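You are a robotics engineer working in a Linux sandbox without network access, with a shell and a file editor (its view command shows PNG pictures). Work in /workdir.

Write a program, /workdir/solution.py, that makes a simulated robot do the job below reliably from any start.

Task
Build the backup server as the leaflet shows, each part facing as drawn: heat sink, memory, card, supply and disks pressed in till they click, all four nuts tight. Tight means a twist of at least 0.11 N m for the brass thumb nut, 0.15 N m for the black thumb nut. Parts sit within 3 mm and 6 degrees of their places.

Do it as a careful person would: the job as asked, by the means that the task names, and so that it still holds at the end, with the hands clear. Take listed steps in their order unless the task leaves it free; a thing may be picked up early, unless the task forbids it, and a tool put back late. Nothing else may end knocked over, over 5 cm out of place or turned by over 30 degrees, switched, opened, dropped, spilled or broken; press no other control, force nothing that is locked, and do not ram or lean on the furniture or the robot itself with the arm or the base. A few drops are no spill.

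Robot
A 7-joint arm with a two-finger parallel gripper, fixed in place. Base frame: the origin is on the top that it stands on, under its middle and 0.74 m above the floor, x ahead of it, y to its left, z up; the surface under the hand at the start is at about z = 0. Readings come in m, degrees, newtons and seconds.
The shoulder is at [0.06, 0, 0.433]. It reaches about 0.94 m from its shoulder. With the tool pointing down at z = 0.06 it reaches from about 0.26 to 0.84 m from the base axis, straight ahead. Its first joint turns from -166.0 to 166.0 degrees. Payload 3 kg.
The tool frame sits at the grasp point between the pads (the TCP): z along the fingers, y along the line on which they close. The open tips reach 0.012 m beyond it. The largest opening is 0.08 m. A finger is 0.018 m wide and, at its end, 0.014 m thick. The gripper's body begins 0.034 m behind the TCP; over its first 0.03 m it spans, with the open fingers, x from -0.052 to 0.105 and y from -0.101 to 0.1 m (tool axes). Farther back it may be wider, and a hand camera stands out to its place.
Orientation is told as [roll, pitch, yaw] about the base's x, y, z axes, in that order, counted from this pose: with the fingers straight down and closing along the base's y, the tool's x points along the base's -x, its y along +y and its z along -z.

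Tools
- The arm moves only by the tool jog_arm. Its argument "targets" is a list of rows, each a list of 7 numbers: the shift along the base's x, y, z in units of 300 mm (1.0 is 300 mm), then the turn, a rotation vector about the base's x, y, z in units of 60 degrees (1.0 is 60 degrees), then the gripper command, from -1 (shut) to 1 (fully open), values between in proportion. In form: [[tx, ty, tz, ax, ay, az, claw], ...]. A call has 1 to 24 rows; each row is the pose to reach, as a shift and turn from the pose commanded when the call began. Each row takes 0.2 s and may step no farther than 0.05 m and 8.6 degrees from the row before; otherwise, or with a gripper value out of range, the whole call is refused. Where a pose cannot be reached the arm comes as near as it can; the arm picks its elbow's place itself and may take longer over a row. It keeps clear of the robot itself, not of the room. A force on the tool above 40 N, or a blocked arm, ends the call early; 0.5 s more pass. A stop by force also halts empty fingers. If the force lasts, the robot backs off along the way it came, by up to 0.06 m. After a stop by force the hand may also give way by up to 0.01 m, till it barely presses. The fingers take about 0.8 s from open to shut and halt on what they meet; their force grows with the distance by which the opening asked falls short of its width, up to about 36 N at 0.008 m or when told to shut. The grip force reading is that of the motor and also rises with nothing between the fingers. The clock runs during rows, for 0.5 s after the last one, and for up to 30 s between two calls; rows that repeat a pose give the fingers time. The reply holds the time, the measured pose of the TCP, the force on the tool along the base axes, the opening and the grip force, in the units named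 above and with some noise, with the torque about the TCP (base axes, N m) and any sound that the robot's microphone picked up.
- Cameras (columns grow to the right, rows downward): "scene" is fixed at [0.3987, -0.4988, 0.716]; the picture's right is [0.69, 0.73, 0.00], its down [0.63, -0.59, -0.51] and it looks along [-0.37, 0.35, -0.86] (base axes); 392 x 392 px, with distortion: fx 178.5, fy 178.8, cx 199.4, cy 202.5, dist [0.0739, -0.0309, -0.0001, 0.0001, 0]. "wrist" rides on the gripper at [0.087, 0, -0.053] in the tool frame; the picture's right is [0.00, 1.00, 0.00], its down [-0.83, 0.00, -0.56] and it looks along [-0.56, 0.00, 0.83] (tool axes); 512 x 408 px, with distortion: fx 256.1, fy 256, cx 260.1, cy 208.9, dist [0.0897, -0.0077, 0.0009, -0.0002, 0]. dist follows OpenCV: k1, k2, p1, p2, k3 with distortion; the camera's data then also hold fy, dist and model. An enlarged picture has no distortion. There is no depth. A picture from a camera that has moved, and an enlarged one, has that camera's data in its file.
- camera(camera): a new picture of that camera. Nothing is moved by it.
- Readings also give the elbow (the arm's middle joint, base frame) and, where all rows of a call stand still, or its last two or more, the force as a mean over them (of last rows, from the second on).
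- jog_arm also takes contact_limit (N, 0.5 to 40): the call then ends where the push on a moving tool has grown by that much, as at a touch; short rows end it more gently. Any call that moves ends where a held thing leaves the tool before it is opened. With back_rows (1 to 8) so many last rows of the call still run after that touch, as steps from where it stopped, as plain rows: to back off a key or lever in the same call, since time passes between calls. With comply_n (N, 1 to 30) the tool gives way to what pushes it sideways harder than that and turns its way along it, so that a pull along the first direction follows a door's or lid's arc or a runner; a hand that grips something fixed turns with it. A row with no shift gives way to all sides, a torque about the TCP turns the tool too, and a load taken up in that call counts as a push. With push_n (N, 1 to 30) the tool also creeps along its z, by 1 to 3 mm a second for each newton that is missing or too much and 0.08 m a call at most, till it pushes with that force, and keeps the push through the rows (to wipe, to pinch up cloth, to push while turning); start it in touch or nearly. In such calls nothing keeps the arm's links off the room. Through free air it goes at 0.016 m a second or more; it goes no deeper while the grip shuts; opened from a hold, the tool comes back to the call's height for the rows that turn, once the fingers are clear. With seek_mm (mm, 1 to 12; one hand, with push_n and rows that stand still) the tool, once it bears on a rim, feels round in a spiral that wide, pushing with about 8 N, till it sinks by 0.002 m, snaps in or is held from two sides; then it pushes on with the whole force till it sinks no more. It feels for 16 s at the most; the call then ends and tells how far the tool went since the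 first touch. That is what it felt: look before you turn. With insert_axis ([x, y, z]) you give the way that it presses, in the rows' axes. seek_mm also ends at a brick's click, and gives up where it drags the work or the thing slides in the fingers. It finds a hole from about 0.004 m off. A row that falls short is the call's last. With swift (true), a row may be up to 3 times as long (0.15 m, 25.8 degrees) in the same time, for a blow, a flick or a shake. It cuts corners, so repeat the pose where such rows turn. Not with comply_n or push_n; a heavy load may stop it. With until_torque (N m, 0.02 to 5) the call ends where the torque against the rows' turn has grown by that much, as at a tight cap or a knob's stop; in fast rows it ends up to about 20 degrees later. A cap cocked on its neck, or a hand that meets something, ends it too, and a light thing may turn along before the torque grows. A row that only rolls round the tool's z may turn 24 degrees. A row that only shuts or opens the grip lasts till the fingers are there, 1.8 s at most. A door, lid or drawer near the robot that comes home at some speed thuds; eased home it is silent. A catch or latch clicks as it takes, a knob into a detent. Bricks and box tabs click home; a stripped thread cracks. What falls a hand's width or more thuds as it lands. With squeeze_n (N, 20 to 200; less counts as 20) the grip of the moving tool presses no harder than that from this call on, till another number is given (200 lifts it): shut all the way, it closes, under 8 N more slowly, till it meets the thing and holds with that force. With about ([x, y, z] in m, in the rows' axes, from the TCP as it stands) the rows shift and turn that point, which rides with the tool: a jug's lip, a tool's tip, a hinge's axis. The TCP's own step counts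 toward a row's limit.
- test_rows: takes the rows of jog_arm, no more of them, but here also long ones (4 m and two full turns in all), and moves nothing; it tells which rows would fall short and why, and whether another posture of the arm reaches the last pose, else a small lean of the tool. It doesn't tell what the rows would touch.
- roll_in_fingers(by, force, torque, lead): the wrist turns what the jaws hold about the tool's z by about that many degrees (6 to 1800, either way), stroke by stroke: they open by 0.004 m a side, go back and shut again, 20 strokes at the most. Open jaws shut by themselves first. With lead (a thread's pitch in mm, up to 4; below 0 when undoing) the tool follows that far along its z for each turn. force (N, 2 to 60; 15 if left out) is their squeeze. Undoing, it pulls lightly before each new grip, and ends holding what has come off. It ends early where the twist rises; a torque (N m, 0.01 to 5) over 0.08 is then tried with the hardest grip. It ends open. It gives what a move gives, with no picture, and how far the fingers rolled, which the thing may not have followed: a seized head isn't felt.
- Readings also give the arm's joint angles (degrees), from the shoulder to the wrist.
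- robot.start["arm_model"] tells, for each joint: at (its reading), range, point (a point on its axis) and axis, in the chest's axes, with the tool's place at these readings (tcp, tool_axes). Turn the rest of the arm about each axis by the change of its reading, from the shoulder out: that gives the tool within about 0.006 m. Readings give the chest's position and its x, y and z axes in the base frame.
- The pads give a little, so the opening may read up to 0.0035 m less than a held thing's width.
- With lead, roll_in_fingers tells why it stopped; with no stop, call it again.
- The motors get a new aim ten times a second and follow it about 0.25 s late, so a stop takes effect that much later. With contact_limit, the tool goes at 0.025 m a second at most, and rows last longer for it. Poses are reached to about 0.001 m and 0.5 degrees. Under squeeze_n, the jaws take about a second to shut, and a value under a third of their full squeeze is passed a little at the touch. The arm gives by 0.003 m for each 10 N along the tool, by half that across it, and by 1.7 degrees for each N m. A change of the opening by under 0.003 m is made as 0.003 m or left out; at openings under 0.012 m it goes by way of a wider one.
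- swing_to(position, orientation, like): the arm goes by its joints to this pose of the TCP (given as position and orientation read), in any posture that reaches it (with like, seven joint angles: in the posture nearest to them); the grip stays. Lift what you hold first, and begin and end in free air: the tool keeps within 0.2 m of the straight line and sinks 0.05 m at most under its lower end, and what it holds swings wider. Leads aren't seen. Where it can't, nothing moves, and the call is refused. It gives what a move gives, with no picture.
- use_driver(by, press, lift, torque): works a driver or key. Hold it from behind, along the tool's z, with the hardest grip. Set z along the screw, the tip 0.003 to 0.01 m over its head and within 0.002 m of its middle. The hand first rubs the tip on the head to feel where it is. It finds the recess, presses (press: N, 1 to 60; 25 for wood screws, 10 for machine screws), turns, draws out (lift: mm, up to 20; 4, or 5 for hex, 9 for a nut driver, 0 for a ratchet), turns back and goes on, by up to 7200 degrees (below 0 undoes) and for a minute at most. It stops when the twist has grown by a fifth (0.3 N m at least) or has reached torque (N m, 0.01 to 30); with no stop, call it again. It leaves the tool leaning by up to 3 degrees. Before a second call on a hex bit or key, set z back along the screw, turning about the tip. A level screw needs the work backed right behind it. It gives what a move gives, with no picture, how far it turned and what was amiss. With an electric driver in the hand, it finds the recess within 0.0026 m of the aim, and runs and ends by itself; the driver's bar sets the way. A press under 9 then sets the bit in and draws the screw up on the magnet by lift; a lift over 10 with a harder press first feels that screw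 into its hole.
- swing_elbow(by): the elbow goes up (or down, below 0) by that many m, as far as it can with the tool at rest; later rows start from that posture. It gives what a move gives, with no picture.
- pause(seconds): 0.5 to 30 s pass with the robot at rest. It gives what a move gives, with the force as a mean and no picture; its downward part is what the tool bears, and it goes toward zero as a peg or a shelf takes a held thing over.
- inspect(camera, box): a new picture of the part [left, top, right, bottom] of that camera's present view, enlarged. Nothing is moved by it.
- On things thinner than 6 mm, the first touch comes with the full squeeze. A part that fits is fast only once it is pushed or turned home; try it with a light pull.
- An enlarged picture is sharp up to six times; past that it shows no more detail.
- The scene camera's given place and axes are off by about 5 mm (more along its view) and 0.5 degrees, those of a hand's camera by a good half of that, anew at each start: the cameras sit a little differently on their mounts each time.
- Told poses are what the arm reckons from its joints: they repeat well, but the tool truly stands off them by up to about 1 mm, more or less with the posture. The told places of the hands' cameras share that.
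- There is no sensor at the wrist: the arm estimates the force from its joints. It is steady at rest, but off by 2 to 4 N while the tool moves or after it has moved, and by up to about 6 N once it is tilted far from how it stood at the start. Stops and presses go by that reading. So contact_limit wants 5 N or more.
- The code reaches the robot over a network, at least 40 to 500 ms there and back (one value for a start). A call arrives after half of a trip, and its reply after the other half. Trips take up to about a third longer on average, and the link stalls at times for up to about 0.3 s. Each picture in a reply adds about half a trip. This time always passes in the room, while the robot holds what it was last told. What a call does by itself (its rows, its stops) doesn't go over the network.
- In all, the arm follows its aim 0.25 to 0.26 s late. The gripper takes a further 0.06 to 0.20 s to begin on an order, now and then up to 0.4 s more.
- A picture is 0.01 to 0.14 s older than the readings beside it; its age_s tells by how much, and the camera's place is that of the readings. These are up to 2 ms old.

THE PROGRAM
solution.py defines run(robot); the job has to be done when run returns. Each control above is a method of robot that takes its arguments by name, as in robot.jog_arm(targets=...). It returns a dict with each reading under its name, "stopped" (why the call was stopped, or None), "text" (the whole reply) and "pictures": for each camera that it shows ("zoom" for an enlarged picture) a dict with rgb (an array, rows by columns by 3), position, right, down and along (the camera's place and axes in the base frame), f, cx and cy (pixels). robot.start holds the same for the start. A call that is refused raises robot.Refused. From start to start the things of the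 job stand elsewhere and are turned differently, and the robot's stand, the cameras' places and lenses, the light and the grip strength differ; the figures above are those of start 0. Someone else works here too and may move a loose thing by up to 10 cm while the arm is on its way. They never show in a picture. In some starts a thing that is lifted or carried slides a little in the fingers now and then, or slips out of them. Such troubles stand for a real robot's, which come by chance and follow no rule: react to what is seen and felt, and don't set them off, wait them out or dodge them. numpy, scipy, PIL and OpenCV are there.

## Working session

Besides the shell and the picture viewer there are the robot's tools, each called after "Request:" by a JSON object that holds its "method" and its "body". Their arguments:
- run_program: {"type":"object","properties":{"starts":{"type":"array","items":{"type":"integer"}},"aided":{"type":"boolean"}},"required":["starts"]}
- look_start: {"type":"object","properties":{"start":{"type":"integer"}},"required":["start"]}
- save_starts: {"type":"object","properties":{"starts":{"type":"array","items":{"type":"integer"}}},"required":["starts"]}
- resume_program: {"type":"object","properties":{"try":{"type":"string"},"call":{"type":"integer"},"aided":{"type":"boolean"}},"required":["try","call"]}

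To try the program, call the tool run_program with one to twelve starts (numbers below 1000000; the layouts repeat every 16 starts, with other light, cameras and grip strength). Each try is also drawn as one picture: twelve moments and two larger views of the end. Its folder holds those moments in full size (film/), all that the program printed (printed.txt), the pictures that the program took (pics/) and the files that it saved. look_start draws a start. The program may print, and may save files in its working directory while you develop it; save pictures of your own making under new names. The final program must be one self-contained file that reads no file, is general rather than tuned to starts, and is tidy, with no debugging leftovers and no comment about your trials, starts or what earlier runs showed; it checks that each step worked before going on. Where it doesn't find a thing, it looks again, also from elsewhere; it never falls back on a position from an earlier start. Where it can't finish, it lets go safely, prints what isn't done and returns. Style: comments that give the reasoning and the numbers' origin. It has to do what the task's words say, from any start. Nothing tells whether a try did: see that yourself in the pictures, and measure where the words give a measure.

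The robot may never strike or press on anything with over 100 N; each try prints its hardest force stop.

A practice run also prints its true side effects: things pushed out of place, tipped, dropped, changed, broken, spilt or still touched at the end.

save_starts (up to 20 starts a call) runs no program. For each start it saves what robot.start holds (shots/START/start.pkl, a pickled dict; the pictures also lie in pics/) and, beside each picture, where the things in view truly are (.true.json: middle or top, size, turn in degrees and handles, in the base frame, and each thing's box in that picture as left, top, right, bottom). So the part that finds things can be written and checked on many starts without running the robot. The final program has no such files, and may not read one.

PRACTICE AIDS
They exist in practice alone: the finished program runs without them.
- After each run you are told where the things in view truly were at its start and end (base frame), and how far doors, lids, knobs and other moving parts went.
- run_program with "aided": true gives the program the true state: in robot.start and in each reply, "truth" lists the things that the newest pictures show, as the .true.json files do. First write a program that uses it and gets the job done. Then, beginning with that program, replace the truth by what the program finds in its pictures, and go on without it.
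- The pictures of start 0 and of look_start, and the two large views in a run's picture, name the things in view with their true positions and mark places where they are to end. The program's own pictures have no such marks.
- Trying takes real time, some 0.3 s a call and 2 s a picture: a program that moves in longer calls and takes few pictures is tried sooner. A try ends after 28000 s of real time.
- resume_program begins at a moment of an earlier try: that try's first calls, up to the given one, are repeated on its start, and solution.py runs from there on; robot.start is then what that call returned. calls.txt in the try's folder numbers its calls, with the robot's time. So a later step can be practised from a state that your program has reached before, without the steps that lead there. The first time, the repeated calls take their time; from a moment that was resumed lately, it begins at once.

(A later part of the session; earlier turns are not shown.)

Request:
{"method": "run_program", "body": {"starts": [18,19,20,21,22,23,25,26,27,28,30,31], "aided": true}}

```text
start 18: the program ran to its end; ended at 3423 s after 1969 calls; force stops 2, the hardest at 40 N; side effects: none; picture: runs/039_start18/film.png
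truly, at the start (base frame, m): server chassis middle [0.319, 0.002, 0.065], turned -93.0 degrees; mainboard middle [0.365, 0.385, 0.02], turned -90.0 degrees; processor middle [0.21, 0.415, 0.019], turned -90.0 degrees; cooling fan middle [0.275, -0.205, 0.033], turned -90.0 degrees; cooling fan middle [0.275, -0.26, 0.033], turned -90.0 degrees; clamp bar middle [0.396, -0.408, 0.013], turned -101.0 degrees; brass thumb nut middle [0.205, 0.23, 0.019], turned -90.0 degrees; heat sink middle [0.21, 0.345, 0.024], turned -90.0 degrees; memory module middle [0.41, 0.245, 0.023], turned -90.0 degrees; memory module middle [0.36, 0.245, 0.023], turned -90.0 degrees; network card middle [0.295, 0.245, 0.031], turned -90.0 degrees; power supply middle [0.187, -0.248, 0.028], turned -90.0 degrees; hard disk middle [0.391, -0.225, 0.068], turned -90.0 degrees; hard disk middle [0.345, -0.225, 0.068], turned -90.0 degrees; hard disk middle [0.437, -0.225, 0.068], turned -90.0 degrees; hard disk middle [0.437, -0.33, 0.068], turned -90.0 degrees
truly, at the end (base frame, m): server chassis middle [0.321, 0.0, 0.065], turned -93.0 degrees; mainboard middle [0.292, 0.083, 0.027], turned -93.0 degrees; cooling fan middle [0.372, -0.014, 0.033], turned -93.0 degrees; cooling fan middle [0.272, -0.01, 0.033], turned -93.0 degrees; clamp bar middle [0.318, -0.077, 0.114], turned -93.0 degrees; brass thumb nut middle [0.244, 0.139, 0.029], turned 180.0 degrees; heat sink middle [0.26, 0.053, 0.04], turned -93.0 degrees; memory module middle [0.32, 0.098, 0.033], turned -93.0 degrees; memory module middle [0.343, 0.097, 0.033], turned -93.0 degrees; network card middle [0.29, 0.136, 0.041], turned -92.0 degrees; power supply middle [0.399, 0.081, 0.028], turned -93.0 degrees; hard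 disk middle [0.33, -0.101, 0.068], turned -93.0 degrees; hard disk middle [0.278, -0.098, 0.068], turned -92.0 degrees; hard disk middle [0.382, -0.103, 0.068], turned -93.0 degrees; hard disk middle [0.252, -0.097, 0.068], turned -92.0 degrees; hard disk middle [0.356, -0.102, 0.068], turned -93.0 degrees
0+52 1+321 2-577 3+64 4+49 5+57 6+63 7+470 8+71 9+402 10+70 11+276 12+78 13+84 14+63 15+57 16+60 17+57 18+426 19-0

start 19: the program ran to its end; ended at 2361 s after 1464 calls; force stops 0; side effects: none; picture: runs/039_start19/film.png
truly, at the start (base frame, m): server chassis middle [0.298, -0.046, 0.065], turned -90.0 degrees; mainboard middle [0.353, 0.343, 0.02], turned -89.0 degrees; processor middle [0.197, 0.369, 0.019], turned -89.0 degrees; cooling fan middle [0.275, -0.255, 0.033], turned -90.0 degrees; cooling fan middle [0.275, -0.31, 0.033], turned -90.0 degrees; clamp bar middle [0.325, -0.468, 0.013], turned -90.0 degrees; brass thumb nut middle [0.195, 0.234, 0.019], turned -89.0 degrees; brass thumb nut middle [0.197, 0.184, 0.019], turned -89.0 degrees; heat sink middle [0.199, 0.299, 0.024], turned -89.0 degrees; memory module middle [0.401, 0.204, 0.023], turned -89.0 degrees; memory module middle [0.351, 0.203, 0.023], turned -89.0 degrees; network card middle [0.286, 0.201, 0.031], turned -89.0 degrees; power supply middle [0.187, -0.298, 0.028], turned -90.0 degrees; hard disk middle [0.391, -0.275, 0.068], turned -90.0 degrees; hard disk middle [0.345, -0.275, 0.068], turned -90.0 degrees; hard disk middle [0.437, -0.275, 0.068], turned -90.0 degrees
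truly, at the end (base frame, m): server chassis middle [0.301, -0.046, 0.065], turned -91.0 degrees; mainboard middle [0.269, 0.036, 0.026], turned -91.0 degrees; cooling fan middle [0.353, -0.059, 0.033], turned -91.0 degrees; cooling fan middle [0.253, -0.057, 0.033], turned 89.0 degrees; clamp bar middle [0.302, -0.122, 0.114], turned -91.0 degrees; brass thumb nut middle [0.22, 0.09, 0.029], turned -168.0 degrees; brass thumb nut middle [0.312, -0.017, 0.029], turned -92.0 degrees; heat sink middle [0.239, 0.005, 0.04], turned -91.0 degrees; memory module middle [0.298, 0.052, 0.033], turned -91.0 degrees; memory module middle [0.321, 0.052, 0.033], turned -91.0 degrees; network card middle [0.266, 0.088, 0.041], turned -91.0 degrees; power supply middle [0.377, 0.038, 0.028], turned -91.0 degrees; hard disk middle [0.314, -0.146, 0.068], turned -91.0 degrees; hard disk middle [0.262, -0.145, 0.068], turned -91.0 degrees; hard disk middle [0.366, -0.147, 0.068], turned -91.0 degrees; hard disk middle [0.288, -0.146, 0.068], turned -91.0 degrees
0+52 1+331 2+278 3+39 4+141 5+41 6+41 7+39 8+58 9+51 10+42 11+55 12+202 13+107 14+41 15+41 16+48 17+43 18+334 19+269

start 20: the program ran to its end; ended at 2590 s after 1575 calls; force stops 0; side effects: none; picture: runs/039_start20/film.png
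truly, at the start (base frame, m): server chassis middle [0.276, 0.01, 0.065], turned -90.0 degrees; mainboard middle [0.315, 0.385, 0.02], turned -90.0 degrees; processor middle [0.16, 0.415, 0.019], turned -90.0 degrees; cooling fan middle [0.225, -0.205, 0.033], turned -90.0 degrees; cooling fan middle [0.245, -0.345, 0.033], turned -64.0 degrees; clamp bar middle [0.275, -0.418, 0.013], turned -90.0 degrees; brass thumb nut middle [0.155, 0.28, 0.019], turned -90.0 degrees; brass thumb nut middle [0.155, 0.23, 0.019], turned -90.0 degrees; heat sink middle [0.052, 0.283, 0.016], turned 89.0 degrees; memory module middle [0.36, 0.245, 0.023], turned -90.0 degrees; memory module middle [0.31, 0.245, 0.023], turned -90.0 degrees; network card middle [0.245, 0.245, 0.031], turned -90.0 degrees; hard disk middle [0.341, -0.225, 0.068], turned -90.0 degrees; hard disk middle [0.295, -0.225, 0.068], turned -90.0 degrees; hard disk middle [0.387, -0.225, 0.068], turned -90.0 degrees; hard disk middle [0.387, -0.33, 0.068], turned -90.0 degrees
truly, at the end (base frame, m): server chassis middle [0.277, 0.015, 0.065], turned -91.0 degrees; mainboard middle [0.246, 0.097, 0.026], turned -91.0 degrees; cooling fan middle [0.329, 0.003, 0.033], turned -91.0 degrees; cooling fan middle [0.229, 0.004, 0.033], turned 90.0 degrees; clamp bar middle [0.277, -0.061, 0.114], turned -91.0 degrees; brass thumb nut middle [0.288, 0.044, 0.029], turned -114.0 degrees; brass thumb nut middle [0.196, 0.151, 0.029], turned -139.0 degrees; heat sink middle [0.215, 0.065, 0.04], turned 89.0 degrees; memory module middle [0.274, 0.113, 0.033], turned -91.0 degrees; memory module middle [0.297, 0.112, 0.033], turned -91.0 degrees; network card middle [0.242, 0.149, 0.041], turned -91.0 degrees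; power supply middle [0.353, 0.099, 0.028], turned -91.0 degrees; hard disk middle [0.291, -0.085, 0.068], turned -91.0 degrees; hard disk middle [0.239, -0.085, 0.068], turned -91.0 degrees; hard disk middle [0.213, -0.084, 0.068], turned -91.0 degrees; hard disk middle [0.265, -0.085, 0.068], turned -91.0 degrees
0+42 1+456 2+278 3+163 4+104 5+48 6+44 7+47 8+47 9+49 10+42 11+66 12+42 13+151 14+55 15+61 16+45 17+60 18+392 19+272

start 21: the program ran to its end; ended at 2928 s after 1638 calls; force stops 0; side effects: none; picture: runs/039_start21/film.png
truly, at the start (base frame, m): server chassis middle [0.32, -0.042, 0.065], turned -94.0 degrees; mainboard middle [0.365, 0.335, 0.02], turned -90.0 degrees; processor middle [0.21, 0.365, 0.019], turned -90.0 degrees; cooling fan middle [0.275, -0.255, 0.033], turned -90.0 degrees; cooling fan middle [0.275, -0.31, 0.033], turned -90.0 degrees; clamp bar middle [0.388, -0.468, 0.013], turned -93.0 degrees; brass thumb nut middle [0.113, 0.349, 0.009], turned 108.0 degrees; brass thumb nut middle [0.111, 0.242, 0.009], turned -139.0 degrees; heat sink middle [0.21, 0.295, 0.024], turned -90.0 degrees; memory module middle [0.41, 0.195, 0.023], turned -90.0 degrees; memory module middle [0.36, 0.195, 0.023], turned -90.0 degrees; network card middle [0.295, 0.195, 0.031], turned -90.0 degrees; hard disk middle [0.391, -0.275, 0.068], turned -90.0 degrees; hard disk middle [0.345, -0.275, 0.068], turned -90.0 degrees; hard disk middle [0.437, -0.275, 0.068], turned -90.0 degrees; hard disk middle [0.437, -0.38, 0.068], turned -90.0 degrees
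truly, at the end (base frame, m): server chassis middle [0.321, -0.043, 0.065], turned -94.0 degrees; mainboard middle [0.293, 0.041, 0.027], turned -94.0 degrees; cooling fan middle [0.372, -0.059, 0.033], turned -94.0 degrees; cooling fan middle [0.272, -0.052, 0.033], turned -94.0 degrees; clamp bar middle [0.317, -0.119, 0.114], turned -94.0 degrees; brass thumb nut middle [0.248, 0.098, 0.029], turned 79.0 degrees; brass thumb nut middle [0.119, 0.236, 0.009], turned -109.0 degrees; heat sink middle [0.261, 0.011, 0.04], turned -94.0 degrees; memory module middle [0.345, 0.053, 0.033], turned -94.0 degrees; memory module middle [0.322, 0.055, 0.033], turned -95.0 degrees; network card middle [0.293, 0.093, 0.041], turned -94.0 degrees; power supply middle [0.402, 0.036, 0.028], turned -95.0 degrees; hard disk middle [0.328, -0.144, 0.068], turned -94.0 degrees; hard disk middle [0.276, -0.14, 0.068], turned -94.0 degrees; hard disk middle [0.38, -0.148, 0.068], turned -94.0 degrees; hard disk middle [0.25, -0.138, 0.068], turned -94.0 degrees
0+61 1+522 2-553 3+64 4+163 5+62 6+54 7+61 8+59 9+58 10+46 11+78 12+81 13+60 14+48 15+49 16+55 17+55 18+316 19+322

start 22: the program ran to its end; ended at 2354 s after 1375 calls; force stops 0; side effects: none; picture: runs/039_start22/film.png
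truly, at the start (base frame, m): server chassis middle [0.314, 0.056, 0.065], turned -93.0 degrees; mainboard middle [0.366, 0.439, 0.02], turned -90.0 degrees; processor middle [0.21, 0.468, 0.019], turned -90.0 degrees; cooling fan middle [0.275, -0.155, 0.033], turned -90.0 degrees; cooling fan middle [0.275, -0.21, 0.033], turned -90.0 degrees; clamp bar middle [0.368, -0.366, 0.013], turned 79.0 degrees; brass thumb nut middle [0.112, 0.279, 0.009], turned -104.0 degrees; brass thumb nut middle [0.207, 0.283, 0.019], turned -90.0 degrees; heat sink middle [0.211, 0.398, 0.024], turned -90.0 degrees; memory module middle [0.412, 0.299, 0.023], turned -90.0 degrees; memory module middle [0.362, 0.299, 0.023], turned -90.0 degrees; network card middle [0.297, 0.298, 0.031], turned -90.0 degrees; power supply middle [0.187, -0.198, 0.028], turned -90.0 degrees; hard disk middle [0.391, -0.175, 0.068], turned -90.0 degrees; hard disk middle [0.345, -0.175, 0.068], turned -90.0 degrees; hard disk middle [0.437, -0.175, 0.068], turned -90.0 degrees
truly, at the end (base frame, m): server chassis middle [0.312, 0.056, 0.065], turned -93.0 degrees; mainboard middle [0.283, 0.139, 0.027], turned -93.0 degrees; cooling fan middle [0.364, 0.042, 0.033], turned -93.0 degrees; cooling fan middle [0.263, 0.047, 0.033], turned 87.0 degrees; clamp bar middle [0.311, -0.019, 0.114], turned 87.0 degrees; brass thumb nut middle [0.324, 0.085, 0.029], turned -89.0 degrees; brass thumb nut middle [0.235, 0.195, 0.029], turned -69.0 degrees; heat sink middle [0.251, 0.109, 0.04], turned -93.0 degrees; memory module middle [0.335, 0.153, 0.033], turned -93.0 degrees; memory module middle [0.312, 0.154, 0.033], turned -93.0 degrees; network card middle [0.281, 0.192, 0.041], turned -93.0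 degrees; power supply middle [0.391, 0.138, 0.028], turned -93.0 degrees; hard disk middle [0.296, -0.043, 0.068], turned -93.0 degrees; hard disk middle [0.27, -0.042, 0.068], turned -93.0 degrees; hard disk middle [0.322, -0.044, 0.068], turned -92.0 degrees; hard disk middle [0.374, -0.047, 0.068], turned -93.0 degrees
0+124 1+278 2+461 3+60 4+39 5+43 6+45 7+42 8+47 9+50 10+92 11+61 12+39 13+62 14+60 15+55 16+43 17+44 18+322 19+274

start 23: the program ran to its end; ended at 4210 s after 2857 calls; force stops 3, the hardest at 52 N; side effects: none; picture: runs/039_start23/film.png
truly, at the start (base frame, m): server chassis middle [0.276, 0.013, 0.065], turned -91.0 degrees; mainboard middle [0.315, 0.385, 0.02], turned -90.0 degrees; processor middle [0.16, 0.415, 0.019], turned -90.0 degrees; cooling fan middle [0.225, -0.205, 0.033], turned -90.0 degrees; cooling fan middle [0.263, -0.351, 0.033], turned 13.0 degrees; clamp bar middle [0.275, -0.418, 0.013], turned -90.0 degrees; brass thumb nut middle [0.089, 0.408, 0.012], turned -67.0 degrees; brass thumb nut middle [0.155, 0.23, 0.019], turned -90.0 degrees; heat sink middle [0.16, 0.345, 0.024], turned -90.0 degrees; memory module middle [0.36, 0.245, 0.023], turned -90.0 degrees; memory module middle [0.31, 0.245, 0.023], turned -90.0 degrees; network card middle [0.245, 0.245, 0.031], turned -90.0 degrees; power supply middle [0.06, -0.343, 0.026], turned -12.0 degrees; hard disk middle [0.341, -0.225, 0.068], turned -90.0 degrees; hard disk middle [0.295, -0.225, 0.068], turned -90.0 degrees; hard disk middle [0.387, -0.225, 0.068], turned -90.0 degrees
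truly, at the end (base frame, m): server chassis middle [0.277, 0.014, 0.065], turned -91.0 degrees; mainboard middle [0.244, 0.097, 0.027], turned -91.0 degrees; cooling fan middle [0.227, 0.003, 0.033], turned 88.0 degrees; cooling fan middle [0.328, 0.001, 0.033], turned -91.0 degrees; clamp bar middle [0.277, -0.062, 0.114], turned -91.0 degrees; brass thumb nut middle [0.288, 0.043, 0.029], turned 13.0 degrees; brass thumb nut middle [0.195, 0.15, 0.029], turned -139.0 degrees; heat sink middle [0.214, 0.066, 0.04], turned -91.0 degrees; memory module middle [0.355, 0.245, 0.022], turned -90.0 degrees; memory module middle [0.273, 0.113, 0.033], turned -91.0 degrees; network card middle [0.241, 0.149, 0.041], turned -91.0 degrees; power supply middle [0.352, 0.098, 0.028], turned -91.0 degrees; hard disk middle [0.289, -0.086, 0.068], turned -91.0 degrees; hard disk middle [0.237, -0.085, 0.068], turned -91.0 degrees; hard disk middle [0.341, -0.087, 0.068], turned -91.0 degrees; hard disk middle [0.211, -0.085, 0.068], turned -90.0 degrees
0+40 1+369 2+376 3+45 4+106 5+147 6-157 7+46 8+50 9+361 10+357 11+205 12+116 13+177 14+43 15+138 16+333 17+260 18+429 19+334

start 25: the program ran to its end; ended at 4919 s after 4453 calls; force stops 1, the hardest at 51 N; side effects: none; picture: runs/039_start25/film.png
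truly, at the start (base frame, m): server chassis middle [0.263, -0.053, 0.065], turned -89.0 degrees; mainboard middle [0.315, 0.335, 0.02], turned -90.0 degrees; cooling fan middle [0.236, -0.391, 0.033], turned -137.0 degrees; cooling fan middle [0.225, -0.31, 0.033], turned -90.0 degrees; clamp bar middle [0.275, -0.468, 0.013], turned -90.0 degrees; heat sink middle [0.16, 0.295, 0.024], turned -90.0 degrees; memory module middle [0.36, 0.195, 0.023], turned -90.0 degrees; memory module middle [0.31, 0.195, 0.023], turned -90.0 degrees; network card middle [0.245, 0.195, 0.031], turned -90.0 degrees; power supply middle [0.137, -0.298, 0.028], turned -90.0 degrees; hard disk middle [0.341, -0.275, 0.068], turned -90.0 degrees; hard disk middle [0.295, -0.275, 0.068], turned -90.0 degrees; hard disk middle [0.387, -0.275, 0.068], turned -90.0 degrees; hard disk middle [0.387, -0.38, 0.068], turned -90.0 degrees; hard disk middle [0.341, -0.38, 0.068], turned -90.0 degrees; hard disk middle [0.295, -0.38, 0.068], turned -90.0 degrees
truly, at the end (base frame, m): server chassis middle [0.262, -0.043, 0.065], turned -89.0 degrees; mainboard middle [0.226, 0.038, 0.026], turned -88.0 degrees; cooling fan middle [0.214, -0.056, 0.033], turned 92.0 degrees; cooling fan middle [0.314, -0.054, 0.033], turned -89.0 degrees; clamp bar middle [0.265, -0.119, 0.114], turned -88.0 degrees; brass thumb nut middle [0.175, 0.09, 0.029], turned -149.0 degrees; brass thumb nut middle [0.272, -0.014, 0.029], turned 39.0 degrees; heat sink middle [0.197, 0.005, 0.04], turned 92.0 degrees; memory module middle [0.253, 0.055, 0.033], turned -88.0 degrees; memory module middle [0.276, 0.056, 0.033], turned -88.0 degrees; network card middle [0.22, 0.09, 0.041], turned -88.0 degrees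; power supply middle [0.334, 0.044, 0.028], turned -88.0 degrees; hard disk middle [0.279, -0.142, 0.068], turned -88.0 degrees; hard disk middle [0.227, -0.144, 0.068], turned -88.0 degrees; hard disk middle [0.447, 0.168, 0.055], turned -98.0 degrees; hard disk middle [0.253, -0.143, 0.068], turned -88.0 degrees
0+69 1+1078 2+450 3+50 4+406 5+46 6+47 7+49 8+51 9+308 10+75 11+60 12+42 13+66 14+548 15+220 16-590 17+49 18+335 19+262

start 26: the program ran to its end; ended at 2651 s after 1323 calls; force stops 1, the hardest at 40 N; side effects: none; picture: runs/039_start26/film.png
truly, at the start (base frame, m): server chassis middle [0.32, 0.015, 0.065], turned -85.0 degrees; mainboard middle [0.365, 0.385, 0.02], turned -90.0 degrees; processor middle [0.21, 0.415, 0.019], turned -90.0 degrees; cooling fan middle [0.3, -0.352, 0.033], turned 105.0 degrees; cooling fan middle [0.275, -0.299, 0.033], turned -70.0 degrees; clamp bar middle [0.325, -0.418, 0.013], turned -90.0 degrees; brass thumb nut middle [0.205, 0.23, 0.019], turned -90.0 degrees; heat sink middle [0.21, 0.345, 0.024], turned -90.0 degrees; memory module middle [0.41, 0.245, 0.023], turned -90.0 degrees; memory module middle [0.36, 0.245, 0.023], turned -90.0 degrees; network card middle [0.295, 0.245, 0.031], turned -90.0 degrees; power supply middle [0.187, -0.248, 0.028], turned -90.0 degrees; hard disk middle [0.391, -0.225, 0.068], turned -90.0 degrees; hard disk middle [0.345, -0.225, 0.068], turned -90.0 degrees; hard disk middle [0.437, -0.225, 0.068], turned -90.0 degrees; hard disk middle [0.437, -0.33, 0.068], turned -90.0 degrees
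truly, at the end (base frame, m): server chassis middle [0.32, 0.015, 0.065], turned -85.0 degrees; mainboard middle [0.28, 0.094, 0.026], turned -85.0 degrees; cooling fan middle [0.372, 0.007, 0.033], turned 95.0 degrees; cooling fan middle [0.273, -0.001, 0.033], turned -85.0 degrees; clamp bar middle [0.329, -0.061, 0.114], turned -85.0 degrees; brass thumb nut middle [0.328, 0.044, 0.029], turned 43.0 degrees; brass thumb nut middle [0.226, 0.142, 0.029], turned -157.0 degrees; heat sink middle [0.253, 0.059, 0.04], turned -85.0 degrees; memory module middle [0.307, 0.112, 0.033], turned -85.0 degrees; memory module middle [0.33, 0.114, 0.033], turned -85.0 degrees; network card middle [0.272, 0.145, 0.041], turned -85.0 degrees; power supply middle [0.387, 0.106, 0.028], turned -85.0 degrees; hard disk middle [0.343, -0.084, 0.068], turned -85.0 degrees; hard disk middle [0.369, -0.082, 0.068], turned -85.0 degrees; hard disk middle [0.527, -0.284, 0.006], turned -95.0 degrees; hard disk middle [0.265, -0.09, 0.068], turned -86.0 degrees
0+57 1+409 2+446 3+58 4+47 5+53 6+54 7+59 8+62 9+64 10+57 11+63 12+78 13+137 14+53 15+48 16-0 17+85 18+342 19+322

start 27: the program ran to its end; ended at 2927 s after 3567 calls; force stops 0; side effects: none; picture: runs/039_start27/film.png
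truly, at the start (base frame, m): server chassis middle [0.337, -0.055, 0.065], turned -91.0 degrees; mainboard middle [0.363, 0.345, 0.02], turned -89.0 degrees; processor middle [0.208, 0.374, 0.019], turned -89.0 degrees; cooling fan middle [0.302, -0.287, 0.033], turned 60.0 degrees; cooling fan middle [0.286, -0.384, 0.033], turned -108.0 degrees; clamp bar middle [0.355, -0.471, 0.013], turned -96.0 degrees; brass thumb nut middle [0.204, 0.239, 0.019], turned -89.0 degrees; brass thumb nut middle [0.205, 0.189, 0.019], turned -89.0 degrees; heat sink middle [0.209, 0.304, 0.024], turned -89.0 degrees; memory module middle [0.41, 0.206, 0.023], turned -89.0 degrees; memory module middle [0.36, 0.205, 0.023], turned -89.0 degrees; network card middle [0.295, 0.205, 0.031], turned -89.0 degrees; power supply middle [0.187, -0.298, 0.028], turned -90.0 degrees; hard disk middle [0.391, -0.275, 0.068], turned -90.0 degrees; hard disk middle [0.345, -0.275, 0.068], turned -90.0 degrees; hard disk middle [0.437, -0.275, 0.068], turned -90.0 degrees
truly, at the end (base frame, m): server chassis middle [0.338, -0.055, 0.065], turned -92.0 degrees; mainboard middle [0.307, 0.028, 0.027], turned -92.0 degrees; processor middle [0.276, -0.004, 0.021], turned -92.0 degrees; cooling fan middle [0.389, -0.068, 0.033], turned 88.0 degrees; cooling fan middle [0.288, -0.066, 0.033], turned 88.0 degrees; clamp bar middle [0.355, -0.471, 0.013], turned -96.0 degrees; brass thumb nut middle [0.259, 0.082, 0.029], turned -131.0 degrees; brass thumb nut middle [0.349, -0.027, 0.029], turned -85.0 degrees; heat sink middle [0.208, 0.304, 0.024], turned -91.0 degrees; memory module middle [0.358, 0.042, 0.033], turned -92.0 degrees; memory module middle [0.335, 0.043, 0.033], turned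 -92.0 degrees; network card middle [0.304, 0.08, 0.041], turned -91.0 degrees; power supply middle [0.415, 0.027, 0.028], turned -92.0 degrees; hard disk middle [0.404, -0.101, 0.094], turned 88.0 degrees; hard disk middle [0.297, -0.154, 0.068], turned -92.0 degrees; hard disk middle [0.323, -0.155, 0.068], turned -92.0 degrees
0+68 1+430 2+308 3+52 4-32 5+939 6+50 7+52 8+60 9+59 10+43 11+65 12+77 13+51 14+47 15+50 16-406

start 28: the program ran to its end; ended at 2152 s after 1369 calls; force stops 1, the hardest at 40 N; side effects: none; picture: runs/039_start28/film.png
truly, at the start (base frame, m): server chassis middle [0.323, 0.054, 0.065], turned -92.0 degrees; mainboard middle [0.365, 0.435, 0.02], turned -90.0 degrees; processor middle [0.21, 0.465, 0.019], turned -90.0 degrees; cooling fan middle [0.275, -0.155, 0.033], turned -90.0 degrees; cooling fan middle [0.273, -0.237, 0.033], turned 73.0 degrees; clamp bar middle [0.325, -0.368, 0.013], turned -90.0 degrees; brass thumb nut middle [0.205, 0.33, 0.019], turned -90.0 degrees; brass thumb nut middle [0.205, 0.28, 0.019], turned -90.0 degrees; heat sink middle [0.084, 0.331, 0.016], turned 15.0 degrees; memory module middle [0.41, 0.295, 0.023], turned -90.0 degrees; memory module middle [0.36, 0.295, 0.023], turned -90.0 degrees; network card middle [0.295, 0.295, 0.031], turned -90.0 degrees; power supply middle [0.187, -0.198, 0.028], turned -90.0 degrees; hard disk middle [0.391, -0.175, 0.068], turned -90.0 degrees; hard disk middle [0.345, -0.175, 0.068], turned -90.0 degrees; hard disk middle [0.437, -0.175, 0.068], turned -90.0 degrees
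truly, at the end (base frame, m): server chassis middle [0.323, 0.054, 0.065], turned -93.0 degrees; mainboard middle [0.293, 0.138, 0.027], turned -92.0 degrees; cooling fan middle [0.374, 0.04, 0.033], turned -92.0 degrees; cooling fan middle [0.273, 0.044, 0.033], turned 88.0 degrees; clamp bar middle [0.321, -0.022, 0.114], turned -92.0 degrees; brass thumb nut middle [0.335, 0.083, 0.029], turned -99.0 degrees; brass thumb nut middle [0.245, 0.193, 0.029], turned -115.0 degrees; heat sink middle [0.262, 0.107, 0.04], turned 88.0 degrees; memory module middle [0.344, 0.152, 0.033], turned -92.0 degrees; memory module middle [0.321, 0.153, 0.033], turned -93.0 degrees; network card middle [0.291, 0.19, 0.041], turned -93.0 degrees; power supply middle [0.401, 0.136, 0.028], turned -92.0 degrees; hard disk middle [0.333, -0.047, 0.068], turned -92.0 degrees; hard disk middle [0.281, -0.044, 0.068], turned -92.0 degrees; hard disk middle [0.385, -0.049, 0.068], turned -92.0 degrees; hard disk middle [0.255, -0.043, 0.068], turned -93.0 degrees
0+44 1+304 2+245 3+108 4+41 5+43 6+42 7+45 8+44 9+109 10+37 11+51 12+59 13+41 14+61 15+47 16+44 17+44 18+291 19+333

start 30: the program ran to its end; ended at 3623 s after 1774 calls; force stops 1, the hardest at 54 N; side effects: none; picture: runs/039_start30/film.png
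truly, at the start (base frame, m): server chassis middle [0.273, 0.022, 0.065], turned -89.0 degrees; mainboard middle [0.315, 0.385, 0.02], turned -90.0 degrees; processor middle [0.16, 0.415, 0.019], turned -90.0 degrees; cooling fan middle [0.225, -0.205, 0.033], turned -90.0 degrees; cooling fan middle [0.246, -0.295, 0.033], turned 127.0 degrees; clamp bar middle [0.262, -0.427, 0.013], turned -103.0 degrees; brass thumb nut middle [0.052, 0.276, 0.009], turned 104.0 degrees; brass thumb nut middle [0.155, 0.23, 0.019], turned -90.0 degrees; heat sink middle [0.018, 0.345, 0.016], turned 143.0 degrees; memory module middle [0.36, 0.245, 0.023], turned -90.0 degrees; memory module middle [0.31, 0.245, 0.023], turned -90.0 degrees; network card middle [0.245, 0.245, 0.031], turned -90.0 degrees; hard disk middle [0.341, -0.225, 0.068], turned -90.0 degrees; hard disk middle [0.295, -0.225, 0.068], turned -90.0 degrees; hard disk middle [0.387, -0.225, 0.068], turned -90.0 degrees; hard disk middle [0.387, -0.33, 0.068], turned -90.0 degrees
truly, at the end (base frame, m): server chassis middle [0.273, 0.022, 0.065], turned -90.0 degrees; mainboard middle [0.239, 0.104, 0.026], turned -90.0 degrees; cooling fan middle [0.309, -0.157, 0.018], turned -90.0 degrees; cooling fan middle [0.224, 0.011, 0.033], turned -90.0 degrees; clamp bar middle [0.275, -0.054, 0.114], turned -90.0 degrees; brass thumb nut middle [0.284, 0.051, 0.029], turned 79.0 degrees; brass thumb nut middle [0.189, 0.157, 0.029], turned -150.0 degrees; heat sink middle [0.209, 0.072, 0.04], turned 90.0 degrees; memory module middle [0.267, 0.12, 0.033], turned -90.0 degrees; memory module middle [0.29, 0.12, 0.033], turned -90.0 degrees; network card middle [0.235, 0.156, 0.041], turned -90.0 degrees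; power supply middle [0.347, 0.108, 0.028], turned -90.0 degrees; hard disk middle [0.34, -0.077, 0.068], turned -90.0 degrees; hard disk middle [0.236, -0.078, 0.068], turned -90.0 degrees; hard disk middle [0.21, -0.078, 0.068], turned -90.0 degrees; hard disk middle [0.288, -0.078, 0.068], turned -90.0 degrees
0+57 1+606 2+481 3+51 4+148 5+51 6+59 7+57 8+163 9+69 10-203 11+112 12+54 13+82 14+82 15+68 16+60 17+64 18+509 19+462

start 31: the program ran to its end; ended at 2346 s after 1365 calls; force stops 2, the hardest at 57 N; side effects: none; picture: runs/039_start31/film.png
truly, at the start (base frame, m): server chassis middle [0.314, 0.064, 0.065], turned -92.0 degrees; mainboard middle [0.365, 0.435, 0.02], turned -90.0 degrees; processor middle [0.21, 0.465, 0.019], turned -90.0 degrees; cooling fan middle [0.275, -0.155, 0.033], turned -90.0 degrees; cooling fan middle [0.275, -0.21, 0.033], turned -90.0 degrees; clamp bar middle [0.325, -0.368, 0.013], turned -90.0 degrees; brass thumb nut middle [0.205, 0.33, 0.019], turned -90.0 degrees; brass thumb nut middle [0.099, 0.288, 0.009], turned 110.0 degrees; heat sink middle [0.087, 0.349, 0.016], turned 102.0 degrees; memory module middle [0.41, 0.295, 0.023], turned -90.0 degrees; memory module middle [0.36, 0.295, 0.023], turned -90.0 degrees; network card middle [0.295, 0.295, 0.031], turned -90.0 degrees; hard disk middle [0.391, -0.175, 0.068], turned -90.0 degrees; hard disk middle [0.345, -0.175, 0.068], turned -90.0 degrees; hard disk middle [0.437, -0.175, 0.068], turned -90.0 degrees; hard disk middle [0.437, -0.28, 0.068], turned -90.0 degrees
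truly, at the end (base frame, m): server chassis middle [0.318, 0.055, 0.065], turned -95.0 degrees; mainboard middle [0.292, 0.14, 0.026], turned -94.0 degrees; cooling fan middle [0.369, 0.039, 0.033], turned -95.0 degrees; cooling fan middle [0.269, 0.047, 0.033], turned -95.0 degrees; clamp bar middle [0.313, -0.021, 0.114], turned -95.0 degrees; brass thumb nut middle [0.246, 0.197, 0.029], turned -81.0 degrees; brass thumb nut middle [0.331, 0.083, 0.029], turned 100.0 degrees; heat sink middle [0.26, 0.111, 0.04], turned 85.0 degrees; memory module middle [0.344, 0.152, 0.033], turned -94.0 degrees; memory module middle [0.321, 0.154, 0.033], turned -94.0 degrees; network card middle [0.292, 0.193, 0.041], turned -95.0 degrees; power supply middle [0.4, 0.134, 0.028], turned -95.0 degrees; hard disk middle [0.247, -0.039, 0.068], turned -95.0 degrees; hard disk middle [0.273, -0.041, 0.068], turned -95.0 degrees; hard disk middle [0.325, -0.046, 0.068], turned -95.0 degrees; hard disk middle [0.376, -0.05, 0.068], turned -94.0 degrees
0+44 1+275 2+388 3+63 4+40 5+44 6+147 7+47 8+62 9+54 10+39 11+61 12+42 13+72 14+70 15+69 16+49 17+50 18+327 19+283
```

```bash
cd /workdir; ls; wc -l src/*.py; ls -d */0[34]*_* 0[34]* 2>/dev/null | head -40
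```

```text
dev
pics
runs
shots
solution.py
src
src_033
src_034
src_036
src_038
src_039
start0
   149 src/10_geometry.py
   423 src/20_arm.py
   526 src/30_vision.py
   158 src/40_parts.py
   459 src/45_scene.py
   461 src/50_handling.py
   297 src/60_building.py
    41 src/70_main.py
  2514 total
runs/030_start3
runs/031_start3
runs/032_start3
runs/033_start0
runs/033_start1
runs/033_start13
runs/033_start2
runs/033_start4
runs/033_start7
runs/033_start8
runs/033_start9
runs/034_start0
runs/034_start1
runs/034_start13
runs/034_start2
runs/034_start4
runs/034_start7
runs/034_start8
runs/034_start9
runs/035_start9
runs/036_start0
runs/036_start1
runs/036_start13
runs/036_start2
runs/036_start4
runs/036_start7
runs/036_start8
runs/036_start9
runs/037_start0
runs/037_start1
runs/037_start2
runs/037_start7
runs/038_start10
runs/038_start11
runs/038_start12
runs/038_start14
runs/038_start15
runs/038_start3
runs/038_start5
runs/038_start6
```

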